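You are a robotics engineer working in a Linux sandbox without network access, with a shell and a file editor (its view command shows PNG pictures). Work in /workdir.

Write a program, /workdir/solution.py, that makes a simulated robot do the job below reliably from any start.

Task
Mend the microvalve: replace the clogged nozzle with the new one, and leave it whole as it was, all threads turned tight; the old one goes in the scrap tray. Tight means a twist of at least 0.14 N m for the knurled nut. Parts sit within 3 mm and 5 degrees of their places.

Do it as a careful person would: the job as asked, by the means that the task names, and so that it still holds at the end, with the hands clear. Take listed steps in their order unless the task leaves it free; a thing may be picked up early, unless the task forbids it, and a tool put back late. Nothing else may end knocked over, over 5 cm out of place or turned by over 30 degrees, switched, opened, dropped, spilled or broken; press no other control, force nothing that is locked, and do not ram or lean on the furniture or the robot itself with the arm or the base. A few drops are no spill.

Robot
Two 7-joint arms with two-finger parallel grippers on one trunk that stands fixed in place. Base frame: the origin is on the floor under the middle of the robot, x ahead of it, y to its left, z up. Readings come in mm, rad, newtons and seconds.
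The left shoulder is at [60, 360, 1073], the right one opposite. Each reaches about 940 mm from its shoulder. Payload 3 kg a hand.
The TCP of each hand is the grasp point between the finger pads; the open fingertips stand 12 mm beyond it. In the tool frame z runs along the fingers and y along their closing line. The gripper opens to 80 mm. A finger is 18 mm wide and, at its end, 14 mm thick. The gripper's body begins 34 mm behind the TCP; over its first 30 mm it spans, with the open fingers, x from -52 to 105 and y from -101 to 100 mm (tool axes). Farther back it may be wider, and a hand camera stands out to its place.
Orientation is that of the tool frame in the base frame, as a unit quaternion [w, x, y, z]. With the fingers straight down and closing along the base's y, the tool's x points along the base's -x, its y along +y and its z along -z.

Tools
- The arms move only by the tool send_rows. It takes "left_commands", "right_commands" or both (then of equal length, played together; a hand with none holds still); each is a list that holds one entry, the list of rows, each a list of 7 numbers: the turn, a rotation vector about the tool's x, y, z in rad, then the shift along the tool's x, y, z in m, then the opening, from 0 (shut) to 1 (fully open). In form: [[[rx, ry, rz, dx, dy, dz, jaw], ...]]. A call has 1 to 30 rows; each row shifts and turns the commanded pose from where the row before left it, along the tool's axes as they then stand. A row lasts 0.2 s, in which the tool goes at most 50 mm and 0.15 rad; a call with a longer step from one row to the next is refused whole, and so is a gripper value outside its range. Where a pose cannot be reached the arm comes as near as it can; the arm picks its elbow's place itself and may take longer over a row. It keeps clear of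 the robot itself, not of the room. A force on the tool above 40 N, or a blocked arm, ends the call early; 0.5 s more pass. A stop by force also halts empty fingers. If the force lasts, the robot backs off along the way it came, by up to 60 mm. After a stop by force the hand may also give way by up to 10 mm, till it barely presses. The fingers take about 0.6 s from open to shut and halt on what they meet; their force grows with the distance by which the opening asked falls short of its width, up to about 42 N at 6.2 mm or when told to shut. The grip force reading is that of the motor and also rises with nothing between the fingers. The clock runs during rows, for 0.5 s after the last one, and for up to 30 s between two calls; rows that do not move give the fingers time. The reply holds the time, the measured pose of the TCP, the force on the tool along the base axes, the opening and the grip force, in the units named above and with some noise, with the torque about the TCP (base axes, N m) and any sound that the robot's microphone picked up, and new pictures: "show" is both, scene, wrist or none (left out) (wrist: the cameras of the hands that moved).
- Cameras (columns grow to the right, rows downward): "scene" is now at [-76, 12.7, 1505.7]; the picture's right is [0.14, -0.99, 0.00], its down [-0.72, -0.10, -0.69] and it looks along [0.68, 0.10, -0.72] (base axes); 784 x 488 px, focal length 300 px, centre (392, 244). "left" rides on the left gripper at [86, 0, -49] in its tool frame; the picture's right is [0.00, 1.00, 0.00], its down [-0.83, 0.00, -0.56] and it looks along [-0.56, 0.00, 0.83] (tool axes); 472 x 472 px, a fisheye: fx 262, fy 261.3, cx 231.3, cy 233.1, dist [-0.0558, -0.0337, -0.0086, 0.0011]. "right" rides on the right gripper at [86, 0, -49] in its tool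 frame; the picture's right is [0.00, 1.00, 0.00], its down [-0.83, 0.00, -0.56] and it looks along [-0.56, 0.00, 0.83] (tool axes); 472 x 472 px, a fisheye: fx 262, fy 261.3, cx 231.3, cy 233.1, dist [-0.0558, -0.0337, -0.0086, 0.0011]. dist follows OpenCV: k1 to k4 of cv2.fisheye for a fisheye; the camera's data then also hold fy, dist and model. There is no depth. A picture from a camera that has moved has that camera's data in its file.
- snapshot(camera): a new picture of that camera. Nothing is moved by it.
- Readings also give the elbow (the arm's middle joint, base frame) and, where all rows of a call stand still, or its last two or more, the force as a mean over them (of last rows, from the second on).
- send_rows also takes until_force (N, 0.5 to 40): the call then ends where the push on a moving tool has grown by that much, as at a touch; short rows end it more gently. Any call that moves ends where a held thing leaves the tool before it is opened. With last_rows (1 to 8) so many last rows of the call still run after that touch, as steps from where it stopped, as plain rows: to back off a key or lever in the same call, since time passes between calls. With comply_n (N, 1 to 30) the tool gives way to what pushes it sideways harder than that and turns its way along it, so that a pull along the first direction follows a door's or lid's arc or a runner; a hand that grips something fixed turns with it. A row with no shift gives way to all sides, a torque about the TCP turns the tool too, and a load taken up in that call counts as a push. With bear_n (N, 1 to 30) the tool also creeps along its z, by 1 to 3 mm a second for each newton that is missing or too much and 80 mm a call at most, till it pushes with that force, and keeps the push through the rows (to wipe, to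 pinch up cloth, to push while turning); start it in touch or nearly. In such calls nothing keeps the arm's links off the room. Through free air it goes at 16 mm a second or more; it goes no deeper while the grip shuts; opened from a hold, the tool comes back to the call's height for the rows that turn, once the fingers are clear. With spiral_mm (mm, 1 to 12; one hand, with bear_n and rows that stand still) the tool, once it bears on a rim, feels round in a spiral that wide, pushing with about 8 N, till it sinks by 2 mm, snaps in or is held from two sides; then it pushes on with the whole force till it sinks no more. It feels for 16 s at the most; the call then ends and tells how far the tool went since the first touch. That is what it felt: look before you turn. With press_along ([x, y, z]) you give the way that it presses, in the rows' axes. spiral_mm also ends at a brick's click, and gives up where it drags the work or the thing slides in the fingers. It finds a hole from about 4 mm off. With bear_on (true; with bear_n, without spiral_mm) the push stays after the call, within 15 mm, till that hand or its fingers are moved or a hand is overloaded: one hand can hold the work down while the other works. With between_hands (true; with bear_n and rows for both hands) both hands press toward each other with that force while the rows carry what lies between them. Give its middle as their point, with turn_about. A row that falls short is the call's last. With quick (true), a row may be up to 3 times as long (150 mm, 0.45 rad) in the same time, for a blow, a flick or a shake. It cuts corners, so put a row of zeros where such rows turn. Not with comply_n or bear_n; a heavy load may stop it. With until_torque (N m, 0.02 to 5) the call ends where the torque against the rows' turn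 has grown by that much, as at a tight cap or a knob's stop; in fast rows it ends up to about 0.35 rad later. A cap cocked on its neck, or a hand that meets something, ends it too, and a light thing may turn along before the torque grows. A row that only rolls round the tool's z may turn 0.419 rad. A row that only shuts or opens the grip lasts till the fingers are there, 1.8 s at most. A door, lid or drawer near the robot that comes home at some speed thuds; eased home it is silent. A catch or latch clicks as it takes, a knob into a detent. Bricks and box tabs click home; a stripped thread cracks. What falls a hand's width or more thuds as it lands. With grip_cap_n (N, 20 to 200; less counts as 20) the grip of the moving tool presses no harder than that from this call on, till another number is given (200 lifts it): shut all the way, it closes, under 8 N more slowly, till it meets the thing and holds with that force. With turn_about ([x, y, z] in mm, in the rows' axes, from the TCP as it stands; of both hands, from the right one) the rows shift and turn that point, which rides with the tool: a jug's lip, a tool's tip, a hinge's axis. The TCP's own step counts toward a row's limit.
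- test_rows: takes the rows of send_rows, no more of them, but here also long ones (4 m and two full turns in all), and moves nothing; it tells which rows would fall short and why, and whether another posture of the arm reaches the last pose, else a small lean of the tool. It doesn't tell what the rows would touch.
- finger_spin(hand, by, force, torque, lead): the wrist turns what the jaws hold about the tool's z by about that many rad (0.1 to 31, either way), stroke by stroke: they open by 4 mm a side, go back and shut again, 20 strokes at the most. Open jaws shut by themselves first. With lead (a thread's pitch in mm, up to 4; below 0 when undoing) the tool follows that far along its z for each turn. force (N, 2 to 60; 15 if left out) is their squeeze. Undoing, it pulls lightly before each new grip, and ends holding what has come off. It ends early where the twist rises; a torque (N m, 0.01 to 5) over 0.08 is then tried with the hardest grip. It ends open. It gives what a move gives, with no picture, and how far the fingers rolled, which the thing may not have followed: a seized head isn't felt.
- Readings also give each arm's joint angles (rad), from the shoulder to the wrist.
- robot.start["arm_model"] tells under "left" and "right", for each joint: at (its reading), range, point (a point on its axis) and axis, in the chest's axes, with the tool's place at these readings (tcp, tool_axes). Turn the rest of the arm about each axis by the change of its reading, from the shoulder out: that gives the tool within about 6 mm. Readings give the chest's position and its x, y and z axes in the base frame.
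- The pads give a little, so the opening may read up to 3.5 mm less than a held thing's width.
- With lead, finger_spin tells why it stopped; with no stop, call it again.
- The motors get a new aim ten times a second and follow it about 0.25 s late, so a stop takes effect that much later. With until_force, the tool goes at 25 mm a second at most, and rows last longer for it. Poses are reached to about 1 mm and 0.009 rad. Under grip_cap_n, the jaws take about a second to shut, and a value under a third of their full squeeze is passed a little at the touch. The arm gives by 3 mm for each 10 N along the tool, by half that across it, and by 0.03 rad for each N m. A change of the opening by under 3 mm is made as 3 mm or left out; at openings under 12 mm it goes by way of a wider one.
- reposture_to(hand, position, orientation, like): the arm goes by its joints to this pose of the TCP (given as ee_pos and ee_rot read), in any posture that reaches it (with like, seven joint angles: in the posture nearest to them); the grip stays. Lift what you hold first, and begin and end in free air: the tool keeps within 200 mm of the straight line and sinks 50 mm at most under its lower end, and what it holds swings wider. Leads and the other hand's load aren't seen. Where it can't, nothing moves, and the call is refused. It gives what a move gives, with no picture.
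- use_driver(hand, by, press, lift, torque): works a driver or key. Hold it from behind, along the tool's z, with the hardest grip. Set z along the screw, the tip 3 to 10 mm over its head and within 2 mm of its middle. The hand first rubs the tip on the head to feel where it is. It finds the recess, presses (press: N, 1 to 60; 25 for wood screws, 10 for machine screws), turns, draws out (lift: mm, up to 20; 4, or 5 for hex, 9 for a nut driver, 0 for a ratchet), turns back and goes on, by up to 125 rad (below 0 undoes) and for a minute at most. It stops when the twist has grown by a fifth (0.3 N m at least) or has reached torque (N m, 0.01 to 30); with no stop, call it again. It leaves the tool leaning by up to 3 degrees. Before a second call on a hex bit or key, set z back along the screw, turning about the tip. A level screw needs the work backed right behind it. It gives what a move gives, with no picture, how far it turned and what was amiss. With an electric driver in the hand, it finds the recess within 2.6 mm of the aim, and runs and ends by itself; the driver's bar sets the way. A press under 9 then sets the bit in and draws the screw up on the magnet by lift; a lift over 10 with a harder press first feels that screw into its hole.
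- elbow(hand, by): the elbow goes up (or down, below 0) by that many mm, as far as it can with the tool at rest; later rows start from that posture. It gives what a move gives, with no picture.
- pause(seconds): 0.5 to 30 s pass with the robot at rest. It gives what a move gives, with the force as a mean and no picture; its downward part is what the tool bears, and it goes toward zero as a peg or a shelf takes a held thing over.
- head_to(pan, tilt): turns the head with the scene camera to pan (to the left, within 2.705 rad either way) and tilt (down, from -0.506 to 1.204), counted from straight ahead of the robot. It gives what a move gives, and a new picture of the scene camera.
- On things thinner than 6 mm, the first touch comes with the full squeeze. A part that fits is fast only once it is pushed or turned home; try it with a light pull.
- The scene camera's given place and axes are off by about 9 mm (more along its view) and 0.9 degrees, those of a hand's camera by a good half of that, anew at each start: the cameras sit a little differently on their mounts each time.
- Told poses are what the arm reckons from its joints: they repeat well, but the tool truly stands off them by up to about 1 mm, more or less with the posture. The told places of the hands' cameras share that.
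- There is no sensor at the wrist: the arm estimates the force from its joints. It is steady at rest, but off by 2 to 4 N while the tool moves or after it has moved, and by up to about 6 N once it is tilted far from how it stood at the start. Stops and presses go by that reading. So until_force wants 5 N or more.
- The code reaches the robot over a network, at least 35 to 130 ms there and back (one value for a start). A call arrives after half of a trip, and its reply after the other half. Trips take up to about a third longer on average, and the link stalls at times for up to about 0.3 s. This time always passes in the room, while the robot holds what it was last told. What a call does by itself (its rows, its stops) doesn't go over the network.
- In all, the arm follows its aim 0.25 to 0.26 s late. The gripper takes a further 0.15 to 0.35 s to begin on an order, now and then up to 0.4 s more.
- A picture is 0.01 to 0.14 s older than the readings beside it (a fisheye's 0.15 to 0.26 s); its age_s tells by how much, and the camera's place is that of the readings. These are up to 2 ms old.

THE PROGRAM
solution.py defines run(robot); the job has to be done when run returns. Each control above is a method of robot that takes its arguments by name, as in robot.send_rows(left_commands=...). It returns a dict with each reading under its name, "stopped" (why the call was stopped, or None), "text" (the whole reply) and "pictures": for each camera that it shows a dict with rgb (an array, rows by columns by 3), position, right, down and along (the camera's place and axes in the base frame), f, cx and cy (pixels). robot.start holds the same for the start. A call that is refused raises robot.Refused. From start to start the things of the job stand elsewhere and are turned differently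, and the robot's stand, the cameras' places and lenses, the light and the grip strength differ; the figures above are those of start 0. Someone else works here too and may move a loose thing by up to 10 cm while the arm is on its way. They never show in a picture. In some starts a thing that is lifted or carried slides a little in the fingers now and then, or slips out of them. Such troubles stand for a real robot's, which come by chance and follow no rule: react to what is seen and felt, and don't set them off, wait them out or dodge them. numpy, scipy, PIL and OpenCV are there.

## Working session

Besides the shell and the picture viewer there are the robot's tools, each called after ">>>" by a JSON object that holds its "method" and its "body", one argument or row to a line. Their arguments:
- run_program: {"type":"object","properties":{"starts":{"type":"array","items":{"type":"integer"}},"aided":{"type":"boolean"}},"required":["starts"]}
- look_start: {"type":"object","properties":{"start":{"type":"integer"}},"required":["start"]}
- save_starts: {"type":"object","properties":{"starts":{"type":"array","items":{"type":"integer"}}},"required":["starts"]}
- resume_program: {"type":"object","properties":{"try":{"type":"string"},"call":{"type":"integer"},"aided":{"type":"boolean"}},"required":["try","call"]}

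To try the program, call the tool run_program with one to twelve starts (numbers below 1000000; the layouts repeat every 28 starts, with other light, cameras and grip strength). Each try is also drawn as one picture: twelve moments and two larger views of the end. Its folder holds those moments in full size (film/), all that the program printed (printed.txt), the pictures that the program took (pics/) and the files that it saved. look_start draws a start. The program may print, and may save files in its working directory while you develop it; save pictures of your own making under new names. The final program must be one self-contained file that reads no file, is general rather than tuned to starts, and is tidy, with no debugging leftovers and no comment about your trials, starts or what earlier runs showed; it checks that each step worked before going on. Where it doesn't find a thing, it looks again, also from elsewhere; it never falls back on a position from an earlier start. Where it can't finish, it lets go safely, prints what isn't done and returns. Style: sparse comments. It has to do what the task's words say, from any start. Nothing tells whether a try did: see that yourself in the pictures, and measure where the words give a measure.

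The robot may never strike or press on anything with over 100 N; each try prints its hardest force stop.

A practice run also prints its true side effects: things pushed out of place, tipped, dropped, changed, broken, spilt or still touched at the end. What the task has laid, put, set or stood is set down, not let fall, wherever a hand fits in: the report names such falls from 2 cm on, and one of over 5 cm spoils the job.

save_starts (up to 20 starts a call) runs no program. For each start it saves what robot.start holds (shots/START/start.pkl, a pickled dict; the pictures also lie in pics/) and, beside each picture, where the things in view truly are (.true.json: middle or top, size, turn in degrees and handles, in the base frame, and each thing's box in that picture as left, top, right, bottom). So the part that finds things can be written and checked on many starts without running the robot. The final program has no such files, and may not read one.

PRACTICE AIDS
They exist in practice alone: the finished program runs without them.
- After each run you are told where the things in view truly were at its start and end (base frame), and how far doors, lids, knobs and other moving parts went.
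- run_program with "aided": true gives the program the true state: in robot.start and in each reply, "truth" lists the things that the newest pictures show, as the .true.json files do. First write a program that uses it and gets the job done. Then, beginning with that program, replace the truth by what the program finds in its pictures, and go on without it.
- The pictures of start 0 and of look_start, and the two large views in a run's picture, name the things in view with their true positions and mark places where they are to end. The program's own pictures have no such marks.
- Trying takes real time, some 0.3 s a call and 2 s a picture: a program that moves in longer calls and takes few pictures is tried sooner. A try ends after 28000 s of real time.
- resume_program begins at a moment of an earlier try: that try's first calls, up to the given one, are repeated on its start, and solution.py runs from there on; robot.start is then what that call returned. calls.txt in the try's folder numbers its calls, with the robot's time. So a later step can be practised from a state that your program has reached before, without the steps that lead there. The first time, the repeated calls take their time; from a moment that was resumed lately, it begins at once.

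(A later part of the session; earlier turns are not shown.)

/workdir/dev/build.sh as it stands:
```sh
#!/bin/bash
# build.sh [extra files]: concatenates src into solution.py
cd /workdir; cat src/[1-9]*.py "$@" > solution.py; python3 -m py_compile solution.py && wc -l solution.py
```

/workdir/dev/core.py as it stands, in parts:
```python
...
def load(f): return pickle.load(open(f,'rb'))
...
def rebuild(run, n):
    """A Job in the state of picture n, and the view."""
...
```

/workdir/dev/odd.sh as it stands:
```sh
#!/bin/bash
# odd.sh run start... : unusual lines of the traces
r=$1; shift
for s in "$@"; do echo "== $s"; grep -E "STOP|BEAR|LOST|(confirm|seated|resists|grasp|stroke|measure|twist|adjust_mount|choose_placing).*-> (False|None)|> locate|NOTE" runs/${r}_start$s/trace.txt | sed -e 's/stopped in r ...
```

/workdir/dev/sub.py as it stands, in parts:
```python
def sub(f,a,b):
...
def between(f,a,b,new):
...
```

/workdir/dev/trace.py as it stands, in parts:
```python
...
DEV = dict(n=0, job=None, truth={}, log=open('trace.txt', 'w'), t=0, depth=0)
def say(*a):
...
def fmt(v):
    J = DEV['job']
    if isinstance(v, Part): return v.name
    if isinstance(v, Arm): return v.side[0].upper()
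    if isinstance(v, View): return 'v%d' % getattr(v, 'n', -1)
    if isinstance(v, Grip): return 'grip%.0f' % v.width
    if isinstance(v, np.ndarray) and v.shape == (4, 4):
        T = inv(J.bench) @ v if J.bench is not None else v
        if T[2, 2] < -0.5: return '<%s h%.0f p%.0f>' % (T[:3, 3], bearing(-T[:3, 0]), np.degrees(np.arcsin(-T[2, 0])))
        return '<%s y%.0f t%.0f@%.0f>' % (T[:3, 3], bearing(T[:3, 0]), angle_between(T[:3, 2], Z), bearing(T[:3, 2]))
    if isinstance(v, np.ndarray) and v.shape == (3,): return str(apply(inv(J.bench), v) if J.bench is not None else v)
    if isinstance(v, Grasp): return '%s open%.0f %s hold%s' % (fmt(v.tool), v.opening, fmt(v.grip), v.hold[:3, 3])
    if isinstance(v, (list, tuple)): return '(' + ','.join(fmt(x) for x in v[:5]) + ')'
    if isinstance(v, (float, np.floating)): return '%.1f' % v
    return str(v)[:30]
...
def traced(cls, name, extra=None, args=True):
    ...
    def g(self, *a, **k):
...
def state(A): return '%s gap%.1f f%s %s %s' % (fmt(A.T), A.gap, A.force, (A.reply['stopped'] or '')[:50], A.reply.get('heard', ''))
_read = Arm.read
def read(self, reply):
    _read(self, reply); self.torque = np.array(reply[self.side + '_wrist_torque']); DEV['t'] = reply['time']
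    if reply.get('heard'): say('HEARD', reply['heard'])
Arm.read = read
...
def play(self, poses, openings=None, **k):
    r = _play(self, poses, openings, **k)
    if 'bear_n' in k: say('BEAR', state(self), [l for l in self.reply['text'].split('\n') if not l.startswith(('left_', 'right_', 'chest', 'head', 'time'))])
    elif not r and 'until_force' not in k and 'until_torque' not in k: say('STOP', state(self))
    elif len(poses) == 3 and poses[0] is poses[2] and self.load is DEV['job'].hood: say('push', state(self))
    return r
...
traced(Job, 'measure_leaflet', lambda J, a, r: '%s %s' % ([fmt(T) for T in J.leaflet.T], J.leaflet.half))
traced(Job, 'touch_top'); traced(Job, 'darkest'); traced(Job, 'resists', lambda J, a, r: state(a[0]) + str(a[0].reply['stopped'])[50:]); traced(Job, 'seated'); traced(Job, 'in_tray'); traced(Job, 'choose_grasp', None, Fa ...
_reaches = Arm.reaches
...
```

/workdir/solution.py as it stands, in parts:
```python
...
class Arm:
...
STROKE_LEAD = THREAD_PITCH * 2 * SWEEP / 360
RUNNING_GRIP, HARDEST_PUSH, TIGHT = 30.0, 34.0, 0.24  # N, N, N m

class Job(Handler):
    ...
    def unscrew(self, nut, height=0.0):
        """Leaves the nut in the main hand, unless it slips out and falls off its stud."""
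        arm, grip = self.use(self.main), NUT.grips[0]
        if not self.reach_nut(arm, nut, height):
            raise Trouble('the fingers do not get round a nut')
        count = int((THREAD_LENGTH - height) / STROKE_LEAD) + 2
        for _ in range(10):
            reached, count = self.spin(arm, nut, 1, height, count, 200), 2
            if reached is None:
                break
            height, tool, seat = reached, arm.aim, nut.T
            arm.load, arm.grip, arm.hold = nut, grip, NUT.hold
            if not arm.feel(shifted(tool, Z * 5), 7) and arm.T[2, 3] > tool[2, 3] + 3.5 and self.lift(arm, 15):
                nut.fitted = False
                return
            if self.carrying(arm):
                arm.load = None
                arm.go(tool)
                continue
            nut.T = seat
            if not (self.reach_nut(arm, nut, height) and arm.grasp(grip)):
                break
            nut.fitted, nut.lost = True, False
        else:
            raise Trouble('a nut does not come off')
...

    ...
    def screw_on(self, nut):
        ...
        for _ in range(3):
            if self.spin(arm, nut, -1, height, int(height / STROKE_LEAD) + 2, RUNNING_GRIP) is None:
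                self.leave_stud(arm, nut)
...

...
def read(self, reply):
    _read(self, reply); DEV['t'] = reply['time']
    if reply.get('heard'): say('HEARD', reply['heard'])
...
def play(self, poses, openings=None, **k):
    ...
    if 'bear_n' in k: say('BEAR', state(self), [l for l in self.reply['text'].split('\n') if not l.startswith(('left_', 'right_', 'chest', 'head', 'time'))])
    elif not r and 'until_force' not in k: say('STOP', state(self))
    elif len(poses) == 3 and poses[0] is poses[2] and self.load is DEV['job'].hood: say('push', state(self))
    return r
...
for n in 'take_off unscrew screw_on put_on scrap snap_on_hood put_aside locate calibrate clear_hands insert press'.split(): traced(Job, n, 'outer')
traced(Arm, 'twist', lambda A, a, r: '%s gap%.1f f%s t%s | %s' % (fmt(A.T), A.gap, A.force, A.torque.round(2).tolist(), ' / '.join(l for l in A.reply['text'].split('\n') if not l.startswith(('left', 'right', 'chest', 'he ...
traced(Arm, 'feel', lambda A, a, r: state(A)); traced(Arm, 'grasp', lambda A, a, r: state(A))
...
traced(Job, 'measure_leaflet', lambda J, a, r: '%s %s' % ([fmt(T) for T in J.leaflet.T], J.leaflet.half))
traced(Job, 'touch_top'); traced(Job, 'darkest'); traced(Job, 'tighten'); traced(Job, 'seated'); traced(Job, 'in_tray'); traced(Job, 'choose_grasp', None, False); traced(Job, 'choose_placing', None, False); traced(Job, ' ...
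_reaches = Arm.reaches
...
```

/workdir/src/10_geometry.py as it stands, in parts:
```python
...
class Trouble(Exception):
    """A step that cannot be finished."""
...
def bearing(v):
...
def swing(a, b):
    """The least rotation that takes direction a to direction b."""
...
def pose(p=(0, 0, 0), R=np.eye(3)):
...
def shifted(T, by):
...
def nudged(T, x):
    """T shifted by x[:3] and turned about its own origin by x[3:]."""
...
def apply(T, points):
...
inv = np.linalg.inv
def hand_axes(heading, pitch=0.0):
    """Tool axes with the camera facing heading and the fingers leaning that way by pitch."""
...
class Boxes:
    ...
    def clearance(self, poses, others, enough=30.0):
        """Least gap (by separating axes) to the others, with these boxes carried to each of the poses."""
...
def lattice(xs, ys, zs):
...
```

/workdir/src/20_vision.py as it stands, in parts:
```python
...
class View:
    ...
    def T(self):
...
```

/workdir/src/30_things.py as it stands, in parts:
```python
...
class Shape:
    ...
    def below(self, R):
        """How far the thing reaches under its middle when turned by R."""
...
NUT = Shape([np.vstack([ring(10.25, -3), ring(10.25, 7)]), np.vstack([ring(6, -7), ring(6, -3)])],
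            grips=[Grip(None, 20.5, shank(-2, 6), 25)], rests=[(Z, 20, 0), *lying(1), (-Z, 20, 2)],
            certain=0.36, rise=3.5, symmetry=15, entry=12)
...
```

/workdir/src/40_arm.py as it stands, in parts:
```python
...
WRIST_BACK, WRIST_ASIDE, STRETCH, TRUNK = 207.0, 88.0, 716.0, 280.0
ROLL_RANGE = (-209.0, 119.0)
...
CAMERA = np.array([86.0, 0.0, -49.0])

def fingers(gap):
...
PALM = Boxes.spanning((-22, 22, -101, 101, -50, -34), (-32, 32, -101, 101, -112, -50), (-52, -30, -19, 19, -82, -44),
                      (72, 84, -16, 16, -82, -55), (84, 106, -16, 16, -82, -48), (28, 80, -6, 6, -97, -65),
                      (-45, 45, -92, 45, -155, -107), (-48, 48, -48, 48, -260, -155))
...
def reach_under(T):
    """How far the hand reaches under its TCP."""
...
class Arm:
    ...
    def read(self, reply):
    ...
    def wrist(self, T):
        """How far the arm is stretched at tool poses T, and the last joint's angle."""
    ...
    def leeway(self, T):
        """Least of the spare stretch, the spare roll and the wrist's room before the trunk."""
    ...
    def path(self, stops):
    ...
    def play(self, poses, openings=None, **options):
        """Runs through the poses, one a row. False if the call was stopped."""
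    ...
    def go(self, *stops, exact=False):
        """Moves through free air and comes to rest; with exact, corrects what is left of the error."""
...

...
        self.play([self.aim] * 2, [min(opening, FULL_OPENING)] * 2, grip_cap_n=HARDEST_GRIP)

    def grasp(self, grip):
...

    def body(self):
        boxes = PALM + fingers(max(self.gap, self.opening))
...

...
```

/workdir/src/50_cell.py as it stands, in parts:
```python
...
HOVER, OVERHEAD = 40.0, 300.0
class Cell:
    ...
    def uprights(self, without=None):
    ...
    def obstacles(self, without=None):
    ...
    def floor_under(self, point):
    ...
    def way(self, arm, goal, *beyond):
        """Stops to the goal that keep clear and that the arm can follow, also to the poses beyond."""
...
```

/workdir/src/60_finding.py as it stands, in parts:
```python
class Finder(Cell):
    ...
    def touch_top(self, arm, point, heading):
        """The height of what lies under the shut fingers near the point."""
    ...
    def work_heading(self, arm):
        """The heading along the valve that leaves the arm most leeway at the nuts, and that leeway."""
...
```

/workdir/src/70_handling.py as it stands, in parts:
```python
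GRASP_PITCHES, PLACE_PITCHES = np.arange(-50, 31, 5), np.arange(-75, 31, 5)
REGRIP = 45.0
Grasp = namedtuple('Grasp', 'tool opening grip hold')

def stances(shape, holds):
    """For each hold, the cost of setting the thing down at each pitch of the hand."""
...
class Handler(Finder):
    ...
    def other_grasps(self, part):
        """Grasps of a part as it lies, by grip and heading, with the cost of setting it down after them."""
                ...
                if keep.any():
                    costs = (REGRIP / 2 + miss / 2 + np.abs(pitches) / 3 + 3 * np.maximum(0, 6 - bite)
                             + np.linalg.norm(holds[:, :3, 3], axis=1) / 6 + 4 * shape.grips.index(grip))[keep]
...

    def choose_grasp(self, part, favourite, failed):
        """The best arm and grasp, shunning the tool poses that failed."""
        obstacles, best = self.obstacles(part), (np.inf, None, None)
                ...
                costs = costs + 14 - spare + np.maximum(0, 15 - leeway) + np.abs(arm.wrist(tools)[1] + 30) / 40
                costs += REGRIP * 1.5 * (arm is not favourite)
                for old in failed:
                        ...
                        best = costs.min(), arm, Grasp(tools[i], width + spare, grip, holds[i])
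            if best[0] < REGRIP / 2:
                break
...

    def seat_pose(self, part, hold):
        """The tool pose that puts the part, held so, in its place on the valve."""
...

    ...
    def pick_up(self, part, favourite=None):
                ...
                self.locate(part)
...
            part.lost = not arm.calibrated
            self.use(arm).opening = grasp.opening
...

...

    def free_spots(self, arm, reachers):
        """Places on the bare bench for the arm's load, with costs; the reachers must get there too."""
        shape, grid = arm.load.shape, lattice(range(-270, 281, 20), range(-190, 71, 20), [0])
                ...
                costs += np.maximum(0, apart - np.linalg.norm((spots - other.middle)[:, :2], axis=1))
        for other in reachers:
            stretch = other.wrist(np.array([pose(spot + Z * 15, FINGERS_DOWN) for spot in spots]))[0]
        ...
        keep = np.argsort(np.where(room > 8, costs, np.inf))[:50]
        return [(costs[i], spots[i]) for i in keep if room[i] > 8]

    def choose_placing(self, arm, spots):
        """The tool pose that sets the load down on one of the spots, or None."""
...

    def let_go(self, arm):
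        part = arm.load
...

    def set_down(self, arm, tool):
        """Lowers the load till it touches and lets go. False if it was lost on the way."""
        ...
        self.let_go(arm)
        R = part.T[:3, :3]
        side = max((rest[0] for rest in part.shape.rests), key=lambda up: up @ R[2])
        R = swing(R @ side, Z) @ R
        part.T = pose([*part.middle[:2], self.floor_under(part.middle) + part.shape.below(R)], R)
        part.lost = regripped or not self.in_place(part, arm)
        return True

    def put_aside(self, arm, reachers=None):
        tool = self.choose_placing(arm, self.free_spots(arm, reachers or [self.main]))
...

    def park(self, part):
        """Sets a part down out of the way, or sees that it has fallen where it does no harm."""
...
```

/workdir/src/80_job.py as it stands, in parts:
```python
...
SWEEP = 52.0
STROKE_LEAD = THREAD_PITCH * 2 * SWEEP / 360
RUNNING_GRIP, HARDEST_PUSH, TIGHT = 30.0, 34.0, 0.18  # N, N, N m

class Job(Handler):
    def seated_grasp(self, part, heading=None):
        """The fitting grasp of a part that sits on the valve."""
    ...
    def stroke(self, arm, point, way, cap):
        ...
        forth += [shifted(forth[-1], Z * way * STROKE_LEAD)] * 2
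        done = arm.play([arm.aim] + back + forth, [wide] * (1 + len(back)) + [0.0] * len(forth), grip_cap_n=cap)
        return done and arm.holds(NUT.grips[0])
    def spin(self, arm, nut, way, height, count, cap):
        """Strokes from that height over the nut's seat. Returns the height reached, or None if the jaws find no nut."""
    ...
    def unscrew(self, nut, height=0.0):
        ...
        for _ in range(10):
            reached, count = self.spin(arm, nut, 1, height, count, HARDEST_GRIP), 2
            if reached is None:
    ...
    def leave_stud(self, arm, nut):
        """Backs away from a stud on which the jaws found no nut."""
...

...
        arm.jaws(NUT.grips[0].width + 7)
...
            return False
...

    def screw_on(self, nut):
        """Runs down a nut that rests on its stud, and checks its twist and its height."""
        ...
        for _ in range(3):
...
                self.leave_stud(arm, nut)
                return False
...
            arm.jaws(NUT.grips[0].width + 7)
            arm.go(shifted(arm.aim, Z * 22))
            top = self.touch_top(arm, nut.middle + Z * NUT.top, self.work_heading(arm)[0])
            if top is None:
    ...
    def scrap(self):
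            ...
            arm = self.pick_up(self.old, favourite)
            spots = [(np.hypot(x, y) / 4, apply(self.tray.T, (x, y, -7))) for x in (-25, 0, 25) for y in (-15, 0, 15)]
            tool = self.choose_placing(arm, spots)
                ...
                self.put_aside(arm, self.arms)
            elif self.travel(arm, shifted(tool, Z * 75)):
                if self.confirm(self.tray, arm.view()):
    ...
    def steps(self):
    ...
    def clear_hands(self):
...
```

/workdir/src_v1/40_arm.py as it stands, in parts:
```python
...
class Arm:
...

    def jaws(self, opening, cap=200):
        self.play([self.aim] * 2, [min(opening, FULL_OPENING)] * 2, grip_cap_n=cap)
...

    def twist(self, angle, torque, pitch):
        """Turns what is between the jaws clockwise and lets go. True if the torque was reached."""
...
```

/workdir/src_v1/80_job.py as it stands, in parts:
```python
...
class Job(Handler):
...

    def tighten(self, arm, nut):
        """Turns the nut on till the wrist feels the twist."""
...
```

>>> {"method": "run_program", "body": {
  "starts": [110,109,103,106,114],
  "aided": true
}}

```text
start 110: the program ran to its end; ended at 363 s after 230 calls; force stops 0; side effects: none; picture: runs/027_start110/film.png
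truly, at the start (base frame, mm): nozzle middle [667.0, 114.0, 742.0], turned 29.0 degrees; nozzle hood middle [695.0, 45.0, 802.0], turned -45.0 degrees; scrap top [598.0, -37.0, 724.0], turned -39.0 degrees; scrap tray middle [598.0, -37.0, 731.0], turned -39.0 degrees; leaflet middle [864.0, 248.0, 853.0], turned -65.0 degrees
truly, at the end (base frame, mm): nozzle middle [667.0, 114.0, 742.0], turned 29.0 degrees; heater plate middle [695.0, 45.0, 800.0], turned -45.0 degrees; nozzle hood middle [739.0, -125.0, 744.0], turned -60.0 degrees; knurled nut middle [674.0, 66.0, 812.0], turned -51.0 degrees; knurled nut middle [716.0, 23.0, 812.0], turned -45.0 degrees; clogged nozzle middle [695.0, 45.0, 800.0], turned -45.0 degrees; scrap top [598.0, -37.0, 724.0], turned -39.0 degrees; scrap tray middle [598.0, -37.0, 731.0], turned -39.0 degrees; leaflet middle [864.0, 248.0, 853.0], turned -65.0 degrees

start 109: the program ran to its end; ended at 363 s after 230 calls; force stops 0; side effects: none; picture: runs/027_start109/film.png
truly, at the start (base frame, mm): nozzle middle [558.0, -23.0, 734.0], turned -75.0 degrees; nozzle hood middle [589.0, 80.0, 802.0], turned -45.0 degrees; scrap top [634.0, -91.0, 724.0], turned 41.0 degrees; leaflet middle [780.0, 230.0, 853.0], turned -36.0 degrees; scrap tray middle [634.0, -91.0, 731.0], turned 41.0 degrees
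truly, at the end (base frame, mm): nozzle middle [558.0, -23.0, 734.0], turned -75.0 degrees; heater plate middle [589.0, 80.0, 800.0], turned -45.0 degrees; nozzle hood middle [391.0, 9.0, 744.0], turned -60.0 degrees; knurled nut middle [568.0, 101.0, 812.0], turned -54.0 degrees; knurled nut middle [610.0, 59.0, 812.0], turned -45.0 degrees; clogged nozzle middle [589.0, 80.0, 800.0], turned -45.0 degrees; scrap top [634.0, -91.0, 724.0], turned 41.0 degrees; scrap tray middle [634.0, -91.0, 731.0], turned 41.0 degrees; leaflet middle [780.0, 230.0, 853.0], turned -36.0 degrees

start 103: the program ran to its end; ended at 301 s after 220 calls; force stops 0; side effects: none; picture: runs/027_start103/film.png
truly, at the start (base frame, mm): nozzle middle [740.0, 71.0, 734.0], turned 55.0 degrees; nozzle hood middle [660.0, 9.0, 802.0], turned -45.0 degrees; scrap top [691.0, -154.0, 724.0], turned 110.0 degrees; scrap tray middle [691.0, -154.0, 731.0], turned 110.0 degrees; leaflet middle [893.0, 127.0, 853.0], turned -50.0 degrees
truly, at the end (base frame, mm): nozzle middle [740.0, 71.0, 734.0], turned 55.0 degrees; heater plate middle [660.0, 9.0, 800.0], turned -45.0 degrees; nozzle hood middle [547.0, -90.0, 744.0], turned -45.0 degrees; knurled nut middle [639.0, 30.0, 812.0], turned -51.0 degrees; knurled nut middle [681.0, -12.0, 812.0], turned -45.0 degrees; clogged nozzle middle [660.0, 9.0, 800.0], turned -45.0 degrees; scrap top [691.0, -154.0, 724.0], turned 110.0 degrees; scrap tray middle [691.0, -154.0, 731.0], turned 110.0 degrees; leaflet middle [893.0, 127.0, 853.0], turned -50.0 degrees

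start 106: the program ran to its end; ended at 333 s after 233 calls; force stops 0; side effects: none; picture: runs/027_start106/film.png
truly, at the start (base frame, mm): nozzle middle [608.0, -40.0, 734.0], turned 6.0 degrees; nozzle hood middle [523.0, 40.0, 802.0], turned -90.0 degrees; scrap top [435.0, -155.0, 724.0], turned -124.0 degrees; scrap tray middle [435.0, -155.0, 731.0], turned -124.0 degrees; leaflet middle [769.0, -2.0, 853.0], turned -91.0 degrees
truly, at the end (base frame, mm): nozzle middle [608.0, -40.0, 734.0], turned 6.0 degrees; heater plate middle [523.0, 40.0, 800.0], turned -90.0 degrees; nozzle hood middle [374.0, 49.0, 744.0], turned -75.0 degrees; knurled nut middle [523.0, 70.0, 812.0], turned -104.0 degrees; knurled nut middle [523.0, 10.0, 812.0], turned -90.0 degrees; clogged nozzle middle [523.0, 40.0, 800.0], turned -90.0 degrees; scrap top [435.0, -155.0, 724.0], turned -124.0 degrees; leaflet middle [769.0, -2.0, 853.0], turned -91.0 degrees; scrap tray middle [435.0, -155.0, 731.0], turned -124.0 degrees

start 114: the program ran to its end; ended at 348 s after 239 calls; force stops 0; side effects: none; picture: runs/027_start114/film.png
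truly, at the start (base frame, mm): nozzle middle [671.0, 99.0, 728.0], turned -103.0 degrees; nozzle hood middle [624.0, 45.0, 802.0], turned -45.0 degrees; scrap top [593.0, -126.0, 724.0], turned -8.0 degrees; scrap tray middle [593.0, -126.0, 731.0], turned -8.0 degrees; leaflet middle [830.0, 124.0, 853.0], turned -47.0 degrees
truly, at the end (base frame, mm): nozzle middle [671.0, 99.0, 728.0], turned -103.0 degrees; heater plate middle [624.0, 45.0, 800.0], turned -45.0 degrees; nozzle hood middle [738.0, -196.0, 744.0], turned -60.0 degrees; knurled nut middle [603.0, 66.0, 812.0], turned -49.0 degrees; knurled nut middle [646.0, 23.0, 812.0], turned -45.0 degrees; clogged nozzle middle [624.0, 45.0, 800.0], turned -45.0 degrees; scrap top [593.0, -126.0, 724.0], turned -8.0 degrees; leaflet middle [830.0, 124.0, 853.0], turned -47.0 degrees; scrap tray middle [593.0, -126.0, 731.0], turned -8.0 degrees
```

```bash
cd /workdir && for s in 110 109 103 106 114; do echo == $s; grep -E "EXP|twist" runs/027_start$s/trace.txt | sed -e 's/^ *[0-9]* *//' -e 's/twist.*-> \(.\).*rolled: \([0-9.]*\).*strokes: \([0-9]*\).*/   spin \1 \2 \3/' -e 's/EXP //' -e 's/\/0\./\/./g' -e 's/\/-0\./\/-./g'; done
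```

```text
== 110
undo grip 45 gap 20.5: -45.0/-.24 -45/-.14 -45/-.01 -45/.11 -45/-.01 -45/.05 -45/-.07 -45/-.04 -44/-.06
undo grip 46 gap 20.5: -44.0/.16 -35/-.16 -24/.05 -14/-.03 -4/-.07 6/-.02 15/-.06
up grip 46 gap 20.2: 15.0/-.04 7/-.03 -1/.14 -8/.03 -17/.14 -25/-.01 -33/-.05 -41/-.09 -49/.15 -56/.29 -56/.10 -56/-.05 -56/-.15 -57/.10
up grip 46 gap 20.0: -57.0/.08 -58/.02 -58/-.13 -58/-.07 -58/.29 -62/.29 -62/.15 -62/.08 -62/-.18 -62/.23 -63/.11 -63/.10 -63/-.14 -63/-.13
stroke -64.0 -0.3 pop
stroke -64.0 -0.12 pop
stroke -64.0 -0.09 pop
   spin F 1.553 3
   spin F 1.553 3
   spin F 1.553 3
spin -64.0 pop
undo grip 46 gap 19.8: -64.0/-.27 -63/-.40 -61/-.35 -59/-.21 -58/-.23 -56/-.29 -54/-.23 -52/-.13 -49/-.20 -47/-.15 -45/-.20 -43/-.08 -41/-.09
up30 grip 28 gap 20.7: -40.0/-.13 -40/-.01 -44/.02 -49/.08 -49/.07 -49/-.14 -49/-.20 -49/.01 -49/.12 -50/.11 -50/-.07
   spin F 1.553 3
   spin F 1.553 4
   spin F 1.553 2
spin -51.0 pop
== 109
undo grip 37 gap 20.7: -45.0/.18 -44/-.01 -43/-.10 -41/.00 -40/.00 -38/-.04 -36/.08 -34/.05 -32/-.07
undo grip 37 gap 20.0: -32.0/.08 -22/-.03 -11/-.04 -2/-.03 8/.03 19/.21 29/.08
up grip 38 gap 20.7: 29.0/-.25 21/.00 13/.15 5/.19 -3/.11 -11/.01 -19/-.04 -27/.04 -35/.05 -41/.09 -41/-.09 -45/.12 -51/.20 -57/.29
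up grip 37 gap 20.2: -57.0/.08 -57/.13 -57/-.05 -57/-.19 -58/.28 -58/.19 -59/.27 -59/.03 -59/.05 -59/.26 -59/.33 -60/.24 -60/.06 -60/.20
stroke -60.0 -0.01 pop
stroke -60.0 0.0 pop
stroke -61.0 0.09 pop
   spin F 1.553 3
   spin F 1.553 3
   spin T 1.1 3
spin -62.0 pop
undo grip 37 gap 19.8: -62.0/-.12 -61/-.22 -60/-.37 -59/-.25 -57/-.24 -55/-.29 -53/-.24 -51/-.14 -49/-.24 -47/-.10 -45/-.07 -42/-.22 -40/-.05
up30 grip 29 gap 20.5: -40.0/-.11 -40/-.08 -44/.04 -50/-.01 -52/.19 -52/-.02 -52/-.02 -52/-.26 -52/.16 -53/.00 -53/-.05
   spin F 1.553 3
   spin F 1.553 3
   spin F 1.553 2
spin -54.0 pop
== 103
undo grip 39 gap 20.5: -45.0/.08 -45/.03 -45/.05 -44/.19 -44/-.14 -44/.06 -44/.08 -44/.08 -44/.05
undo grip 39 gap 20.5: -44.0/-.06 -36/-.09 -26/.02 -16/.01 -6/-.01 4/-.06 14/-.07
up grip 38 gap 20.2: 14.0/.14 5/-.01 -2/.19 -11/.09 -19/.04 -27/.12 -35/-.03 -43/.00 -51/.18 -55/.21 -56/.11 -56/.05 -56/.07 -57/.43
up grip 39 gap 20.1: -57.0/.29 -58/.21 -58/.12 -57/-.07 -58/.23 -59/.23 -59/.25 -59/.21 -59/.14 -60/.21 -60/.00 -60/.12 -60/.03 -60/.08
stroke -60.0 0.01 pop
stroke -61.0 0.08 pop
stroke -61.0 -0.03 pop
   spin F 1.553 3
   spin F 1.553 3
   spin F 1.553 3
spin -62.0 pop
undo grip 39 gap 19.8: -62.0/-.05 -62/-.14 -61/-.02 -59/-.21 -58/-.11 -55/-.23 -54/-.30 -52/-.13 -49/-.17 -47/-.21 -45/-.12 -43/-.15 -41/-.16
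up30 grip 27 gap 20.6: -41.0/.06 -40/-.01 -44/.12 -50/.22 -50/.12 -50/.10 -50/.11 -50/.09 -50/.17 -51/.16 -51/.19
   spin T 0.314 2
spin -51.0 pop
== 106
undo grip 33 gap 20.7: -90.0/.02 -88/.02 -87/.07 -85/-.04 -83/.06 -81/.09 -79/.23 -77/.14 -75/.15
undo grip 33 gap 20.1: -75.0/.09 -65/.10 -55/.18 -44/.12 -34/.20 -24/.09 -14/.03
up grip 33 gap 20.4: -14.0/.16 -22/.09 -30/.05 -38/.08 -45/.13 -53/.13 -62/.03 -69/.15 -77/.17 -85/.26 -85/.07 -90/.29 -96/.40 -102/.37
up grip 33 gap 20.4: -102.0/.16 -102/.32 -102/.24 -102/.22 -102/.48 -103/.37 -103/.25 -103/.16 -103/.08 -103/.28 -104/.20 -104/.35 -104/.12 -104/.34
stroke -104.0 0.46 pop
stroke -105.0 -0.05 pop
stroke -105.0 0.1 pop
   spin F 1.553 3
   spin T 0.384 2
spin -106.0 pop
undo grip 33 gap 20.1: -106.0/.22 -106/.07 -105/-.06 -104/-.05 -102/.06 -100/.13 -98/.15 -96/.22 -94/.19 -92/.19 -90/.15 -88/.12 -86/.11
up30 grip 33 gap 20.4: -85.0/.13 -85/-.03 -90/.19 -96/.26 -102/.38 -102/.27 -102/.31 -102/.11 -102/.30 -103/.22 -103/.30
   spin F 1.553 3
   spin F 1.553 2
   spin F 1.553 2
spin -104.0 pop
== 114
undo grip 42 gap 20.4: -45.0/-.17 -45/-.13 -45/.00 -45/-.04 -45/-.13 -45/.04 -45/.03 -45/.13 -44/-.14
undo grip 42 gap 20.4: -44.0/-.04 -34/-.08 -25/-.13 -15/-.11 -5/-.01 5/.05 15/-.17
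up grip 42 gap 20.1: 15.0/.13 7/-.06 -1/.02 -9/.05 -17/-.21 -25/.00 -34/.07 -42/.02 -50/.41 -55/.17 -55/.20 -55/-.28 -55/.06 -57/.27
up grip 42 gap 20.1: -57.0/-.02 -58/.01 -58/.07 -58/-.30 -58/-.04 -60/.13 -60/.07 -60/-.29 -60/-.25 -61/.18 -61/.21 -61/-.04 -61/-.22 -61/.06
stroke -62.0 -0.36 pop
stroke -62.0 -0.02 pop
stroke -62.0 -0.01 pop
   spin F 1.553 3
   spin F 1.553 3
   spin F 1.553 3
spin -64.0 pop
undo grip 42 gap 19.8: -63.0/-.41 -63/-.47 -61/-.30 -60/-.33 -58/-.43 -56/-.54 -54/-.24 -52/-.03 -49/-.23 -47/-.22 -45/-.24 -43/-.28 -41/-.21
up30 grip 25 gap 20.7: -40.0/.04 -40/-.16 -44/.03 -49/.05 -49/-.05 -49/-.05 -49/-.23 -49/-.15 -49/.04 -49/-.05 -49/-.08
   spin T 0.192 2
spin -49.0 pop
```

```bash
cd /workdir && cat > t.py <<'E'
exec(open('dev/sub.py').read())
between('80_job.py','    def tighten(self, arm, nut):','    def screw_on','''    def resists(self, arm, nut):
        """Whether the wrist feels the full twist when the hardest grip tries to turn the nut on."""
        headings = self.work_heading(arm)[0] + np.arange(SWEEP, -SWEEP, -5)
        start, *turning = (self.seated_grasp(nut, heading).tool for heading in headings)
        arm.jaws(NUT.grips[0].width + 7)
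        if not (arm.go(start) and arm.grasp(NUT.grips[0])):
            return False
        return not arm.play(turning, until_torque=TIGHT) and 'torque' in arm.reply['stopped']

''')
between('80_job.py','            if self.spin(arm, nut, -1, height, int(','            top = self.touch_top(arm, nut.middle','''            if (self.spin(arm, nut, -1, height, int(height / STROKE_LEAD) + 2, RUNNING_GRIP) is None
                    or self.spin(arm, nut, -1, 0, 4, HARDEST_GRIP) is None):
                self.leave_stud(arm, nut)
                return False
            tight = any(self.resists(arm, nut) for _ in range(3))
            arm.jaws(NUT.grips[0].width + 7)
            arm.go(shifted(arm.aim, Z * 22))
''')
sub('80_job.py','RUNNING_GRIP, HARDEST_PUSH, TIGHT = 30.0, 34.0, 0.24','RUNNING_GRIP, HARDEST_PUSH, TIGHT = 30.0, 34.0, 0.18')
sub('80_job.py','height, count, 200), 2','height, count, HARDEST_GRIP), 2')
between('40_arm.py','    def twist(self','    def body','')
sub('40_arm.py','def jaws(self, opening, cap=200):','def jaws(self, opening):')
sub('40_arm.py','grip_cap_n=cap)','grip_cap_n=HARDEST_GRIP)')
sub('40_arm.py','ROLL_RANGE = (-209.0, 119.0)\n','ROLL_RANGE = (-209.0, 119.0)\nHARDEST_GRIP = 200.0\n')
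sub('40_arm.py',"        self.torque = np.array(reply[self.side + '_wrist_torque'])\n","")
s=open('dev/trace.py').read()
s='\n'.join(l for l in s.split('\n') if not l.startswith("traced(Arm, 'twist'"))
s=s.replace("traced(Job, 'tighten');","traced(Job, 'resists', lambda J, a, r: state(a[0]) + str(a[0].reply['stopped'])[50:]);").replace("_read(self, reply); DEV['t']","_read(self, reply); self.torque = np.array(reply[self.side + '_wrist_torque']); DEV['t']").replace("elif not r and 'until_force' not in k:","elif not r and 'until_force' not in k and 'until_torque' not in k:")
open('dev/trace.py','w').write(s)
E
python3 t.py; sed -i 's/|tighten|/|resists|/' dev/odd.sh; cat > t.py <<'E'
exec(open('dev/core.py').read())
J,A,v = rebuild('026_start105', 43); part=J.new; J.arms[1].calibrated=True
print([(p.name, apply(inv(J.bench),p.middle).round()) for p in J.parts])
obst=J.obstacles(part)
for grip,width,costs,tools,holds in J.other_grasps(part):
    good=costs<68
    if not good.any(): continue
    for arm in J.arms:
        lee=np.minimum(arm.leeway(tools), arm.leeway(shifted(tools, Z*HOVER)))
        hand=PALM+fingers(width+7); gaps=np.array([hand.clearance(shifted(tools,Z*z),obst,7) for z in (0,5,18,HOVER)])
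        print(arm.side, grip.width, 'h%.0f'%(bearing(-tools[0][:3,0])-bearing(J.bench[:3,0])), good.sum(), 'min cost %.0f'%costs.min(), 'lee %.0f'%lee[good].max(), 'gap', gaps[:,good].min(0).max().round(1), arm.wrist(tools[costs.argmin()]))
E
python3 t.py
```

```text
[('hood', array([  11., -190.,   23.])), ('nut', array([ -92., -170.,    7.])), ('nut', array([-113., -138.,    7.])), ('heater plate', array([-189., -190.,    5.])), ('clogged nozzle', array([160., -99.,  19.])), ('new nozzle', array([ -51., -110.,    8.])), ('scrap tray', array([183., -92.,  11.]))]
```

```bash
cd /workdir && sed -i 's/good=costs<68/good=stances(part.shape,holds).min(1)<45/' t.py && python3 t.py; grep -n "def stances" -A9 src/70_handling.py >/dev/null
```

```text
[('hood', array([  11., -190.,   23.])), ('nut', array([ -92., -170.,    7.])), ('nut', array([-113., -138.,    7.])), ('heater plate', array([-189., -190.,    5.])), ('clogged nozzle', array([160., -99.,  19.])), ('new nozzle', array([ -51., -110.,    8.])), ('scrap tray', array([183., -92.,  11.]))]
left 17 h120 6 min cost 73 lee 32 gap -29 (np.float64(614.6380042951595), np.float64(103.70814422133202))
right 17 h120 6 min cost 73 lee -45 gap -29 (np.float64(627.7370225114071), np.float64(-41.81622087486173))
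left 17 h135 6 min cost 81 lee 23 gap -31 (np.float64(610.512448475095), np.float64(118.91623298379204))
right 17 h135 6 min cost 81 lee -13 gap -31 (np.float64(624.1719987229029), np.float64(-56.35751121450372))
left 17 h150 5 min cost 89 lee 12 gap -15 (np.float64(553.5401507010062), np.float64(97.02498635994755))
right 17 h150 5 min cost 89 lee 25 gap -15 (np.float64(692.930845911569), np.float64(-59.45614829128223))
left 17 h-90 9 min cost 86 lee 67 gap -17 (np.float64(656.5119283226361), np.float64(-115.19497749772827))
right 17 h-90 9 min cost 86 lee 7 gap -17 (np.float64(728.3802498958714), np.float64(-192.0049120388249))
left 17 h-75 9 min cost 78 lee 90 gap 0 (np.float64(629.9824445308127), np.float64(-103.08590798891633))
right 17 h-75 9 min cost 78 lee -3 gap 0 (np.float64(718.4551482968074), np.float64(-205.1515588442365))
left 17 h-60 9 min cost 71 lee 112 gap -3 (np.float64(604.426997194802), np.float64(-90.53695879485909))
right 17 h-60 9 min cost 71 lee -16 gap -3 (np.float64(702.2150093371088), np.float64(-217.93268772393918))
left 17 h-45 9 min cost 78 lee 123 gap -12 (np.float64(581.9927307709819), np.float64(-76.9609667887542))
right 17 h-45 9 min cost 78 lee -16 gap -12 (np.float64(680.8623131909319), np.float64(129.6814941798337))
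left 17 h-30 9 min cost 86 lee 115 gap -11 (np.float64(564.4575420673578), np.float64(-61.56102272818882))
right 17 h-30 9 min cost 86 lee -3 gap -11 (np.float64(655.999849944506), np.float64(117.57937502341338))
left 17 h90 5 min cost 89 lee 27 gap -32 (np.float64(690.6736332803797), np.float64(61.31037333275185))
right 17 h90 5 min cost 89 lee -85 gap -32 (np.float64(804.2231065526886), np.float64(-13.026287253080227))
left 17 h105 6 min cost 81 lee 41 gap -26 (np.float64(650.0677482219857), np.float64(69.94599764342217))
right 17 h105 6 min cost 81 lee -70 gap -26 (np.float64(788.8208305478821), np.float64(-26.70771578696045))
```

```bash
cd /workdir && cat > t.py <<'E'
exec(open('dev/sub.py').read())
f='70_handling.py'
sub(f,'REGRIP = 45.0\n','REGRIP, ODD_GRASP, OTHER_ARM = 80.0, 22.0, 68.0  # planning costs\n')
sub(f,'costs = (REGRIP / 2 + miss','costs = (ODD_GRASP + miss')
sub(f,'REGRIP * 1.5 * (arm','OTHER_ARM * (arm')
sub(f,'favourite, failed):\n        """The best arm and grasp, shunning the tool poses that failed."""','favourite, failed=()):\n        """The least cost, with its arm and grasp, shunning the tool poses that failed."""')
between(f,'            if best[0] < REGRIP / 2:','    def seat_pose','''            if best[0] < ODD_GRASP:
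                break
        return best

''')
sub(f,'''            arm, grasp = self.choose_grasp(part, favourite or self.main, failed)
''','''            _, arm, grasp = self.choose_grasp(part, favourite or self.main, failed)
            if arm is None:
                part.lost = True
                continue
''')
sub(f,'[:50]\n','[:120]\n')
between(f,'    def choose_placing','    def let_go','''    def placings(self, arm, spots):
        """Tool poses that set the load down on one of the spots, cheap ones first but varied, with their costs."""
        shape, stance = arm.load.shape, stances(arm.load.shape, arm.hold[None])[0]
        extras, places = map(np.array, zip(*spots))
        costs, tools = [], []
        for i, heading in itertools.product(np.argsort(stance)[:6], bearing(self.bench[:3, 0]) + np.arange(0, 360, 15)):
            R = hand_axes(heading, PLACE_PITCHES[i])
            held = pose(R=R) @ arm.hold
            height = max(reach_under(R) + 0.6, shape.below(held[:3, :3]) - held[2, 3])
            costs.append(stance[i] + extras)
            tools.append(shifted(np.tile(pose([*-held[:2, 3], height], R), (len(places), 1, 1)), places))
        costs, tools = np.concatenate(costs), np.concatenate(tools)
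        leeway = np.minimum(arm.leeway(tools), arm.leeway(shifted(tools, Z * HOVER)))
        costs += np.maximum(0, 20 - leeway) + np.abs(arm.wrist(tools)[1] - arm.wrist(arm.aim)[1]) / 12
        order = np.argsort(np.where(leeway > 2, costs, np.inf))[:min(5000, np.sum(leeway > 2))]
        hand, tools = PALM + fingers(arm.grip.width + 14), tools[order]
        costs = costs[order] + 3 * (14 - hand.clearance(shifted(tools, Z * 6), self.uprights(arm.load), 14))
        ranks = np.where(hand.clearance(tools, self.obstacles(arm.load), 4) < 0.3, np.inf, costs)
        for _ in range(min(10, np.isfinite(ranks).sum())):
            i = ranks.argmin()
            if self.way(arm, shifted(tools[i], Z * 25), tools[i]):
                yield costs[i], tools[i]
            ranks += 15 * (np.abs(tools[:, :3, :3] - tools[i, :3, :3]).max((1, 2)) < 0.6)
            ranks += 10 * (np.linalg.norm(tools[:, :3, 3] - tools[i, :3, 3], axis=1) < 50)

    def settled(self, part, T):
        """The pose to which the part tips and sinks from T."""
        R = T[:3, :3]
        side = max((rest[0] for rest in part.shape.rests), key=lambda up: up @ R[2])
        R = swing(R @ side, Z) @ R
        return pose([*T[:2, 3], self.floor_under(T[:3, 3]) + part.shape.below(R)], R)

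''')
between(f,'        R = part.T[:3, :3]\n        side = max','        part.lost = regripped','        part.T = self.settled(part, part.T)\n')
between(f,'    def put_aside','    def park','''    def put_aside(self, arm, taker=None):
        """Sets the load down where the taker gets a good hold of it next."""
        part, taker, best = arm.load, taker or self.main, (np.inf, None)
        for cost, tool in self.placings(arm, self.free_spots(arm, taker)):
            part.T = self.settled(part, tool @ arm.hold)
            further = min(self.choose_grasp(part, taker)[0], 5 * REGRIP)
            best = min(best, (cost + further, tool), key=lambda b: b[0])
            if further < ODD_GRASP:
                break
        if best[1] is None:
            raise Trouble(f'there is no room to set the {part.name} down')
        return self.set_down(arm, best[1])

''')
sub(f,'def free_spots(self, arm, reachers):','def free_spots(self, arm, taker):')
sub(f,'with costs; the reachers must get there too.','with costs; the taker must get there too.')
sub(f,'for other in reachers:','for other in {arm, taker}:')
sub(f,'''        return [(costs[i], spots[i]) for i in keep if room[i] > 8]''','''        return costs[keep], spots[keep]''')
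sub(f,'''        keep = np.argsort(np.where(room > 8, costs, np.inf))[:120]''','''        keep = np.argsort(np.where(room > 8, costs, np.inf))[:min(120, np.sum(room > 8))]''')
sub(f,"def placings(self, arm, spots):","def placings(self, arm, extras, spots):")
sub(f,"        extras, places = map(np.array, zip(*spots))\n","")
sub(f,"(len(places), 1, 1)), places))","(len(spots), 1, 1)), spots))")
sub(f,"self.placings(arm, self.free_spots(arm, taker))","self.placings(arm, *self.free_spots(arm, taker))")
between('80_job.py','            spots = [(np.hypot','            elif self.travel','''            spots = lattice((-25, 0, 25), (-15, 0, 15), [-7])
            _, tool = next(self.placings(arm, np.linalg.norm(spots, axis=1) / 4, apply(self.tray.T, spots)), (0, None))
            if tool is None:
                favourite = next(other for other in self.arms if other is not arm)
                self.put_aside(arm, favourite)
''')
sub('/workdir/dev/trace.py'," traced(Job, 'choose_placing', None, False);"," traced(Job, 'set_down', 'outer');")
E
python3 t.py; cat > t.py <<'E'
exec(open('dev/core.py').read())
import time
Arm.reaches=lambda s,st: True
for run,n,idx in (('026_start105',43,5),('026_start105',31,5),('025_start18',21,5)):
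    J,A,v = rebuild(run, n); part=J.parts[idx]; J.arms[1].calibrated=True; J.main=J.arms[0]
    B=inv(J.bench)
    def sd(arm,tool):
        part.T=J.settled(part,tool@arm.hold); arm.load=None; arm.aim=arm.T=shifted(tool,Z*60); T=B@tool
        print('   place',T[:3,3],'h%.0f p%.0f'%(bearing(-T[:3,0]),np.degrees(np.arcsin(-T[2,0]))),'-> z',(B@part.T)[:3,2])
    J.set_down=sd
    for k in range(4):
        t=time.time(); c,a,g=J.choose_grasp(part,J.main); T=B@g.tool
        print(run,'grasp %.0f'%c,a.side,g.grip.width,T[:3,3],'h%.0f p%.0f'%(bearing(-T[:3,0]),np.degrees(np.arcsin(-T[2,0]))),'%.1fs'%(time.time()-t))
        if c<ODD_GRASP: break
        a.load,a.grip,a.hold,a.gap=part,g.grip,g.hold,g.grip.width; a.aim=a.T=shifted(g.tool,Z*24)
        t=time.time(); J.put_aside(a); print('   %.1fs'%(time.time()-t))
E
python3 t.py
```

```text
026_start105 grasp 108 left 17 [ -47.69 -115.56   14.79] h-60 p5 0.4s
   place [ -46.27 -116.46   14.58] h-60 p-0 -> z [-0.5   0.87  0.  ]
   6.0s
026_start105 grasp 79 left 11.5 [ -52.45 -101.89   15.75] h-75 p10 0.6s
   place [ -73.39 -131.96   27.  ] h-150 p-60 -> z [-0. -0.  1.]
   0.7s
026_start105 grasp 2 left 17 [ -70.  -130.    14.5] h60 p-0 0.0s
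026_start105 grasp 111 left 17 [-88.7  -44.15  14.13] h-0 p-0 0.8s
   place [ -51.81 -116.76   14.13] h75 p-0 -> z [ 0.26  0.97 -0.  ]
   6.2s
026_start105 grasp 80 left 17 [ -54.4  -111.93   16.1 ] h-75 p20 0.7s
   place [-171.71 -156.37   17.25] h-105 p-50 -> z [-0. -0.  1.]
   0.7s
026_start105 grasp 2 left 17 [-170.  -150.    14.5] h-105 p0 0.0s
025_start18 grasp 113 left 17 [  5.73 126.55  13.91] h66 p-0 0.5s
   place [-173.5  -156.06   13.91] h60 p-0 -> z [ 0.5   0.87 -0.  ]
   5.3s
025_start18 grasp 70 left 17 [-171.   -151.73   15.88] h-120 p20 0.4s
   place [-162.63 -148.03   17.18] h15 p-50 -> z [0. 0. 1.]
   0.6s
025_start18 grasp 1 left 17 [-170.  -150.    14.5] h-75 p0 0.0s
```

```bash
cd /workdir && cat > dev/drops.py <<'E'

# ---- development: lets every part fall once on its way
DROPPED = set()
_travel = Job.travel
def travel(self, arm, goal):
    part = arm.load
    if part is None or part in DROPPED or DEV['rng'].random() > DEV.get('p', 0.7):
        if part: DROPPED.add(part)
        return _travel(self, arm, goal)
    DROPPED.add(part); rng = DEV['rng']
    poses = arm.path(self.way(arm, goal) or [goal]); top = max(T[2, 3] for T in poses)
    n = max(1, int(len(poses) * rng.uniform(0.25, 0.7))); T = poses[n - 1]
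    arm.go(*poses[:n])
    if rng.random() < 0.6:
        for _ in range(20):
            S = nudged(shifted(T, Z * 25), [0, 0, 0, *rng.uniform(-45, 45, 2), 0])
            if arm.leeway(S) > 0 and arm.body().clearance(S, self.obstacles())[0] > 12: arm.go(shifted(T, Z * 25), S); break
    say('NOTE DROP', part.name, fmt(arm.T))
    arm.jaws(arm.grip.width + 20); arm.jaws(0.0); arm.go(shifted(T, Z * 25))
    return False
Job.travel = travel
def run(robot):
    DEV['rng'] = np.random.default_rng(int(robot.start['pictures']['scene']['rgb'].sum()))
    job = Job(robot); skip = False
    for name, step in job.steps():
        if skip and 'hood' not in name: continue
        try: step()
        except Exception as e:
            say('NOTE FAIL', name, traceback.format_exc()[-600:] if not isinstance(e, Trouble) else e); print('FAIL', name, repr(e)); skip = True
            try: job.clear_hands()
            except Exception: break
    job.clear_hands()
E
dev/build.sh dev/trace.py dev/drops.py
```

```text
1839 solution.py
```

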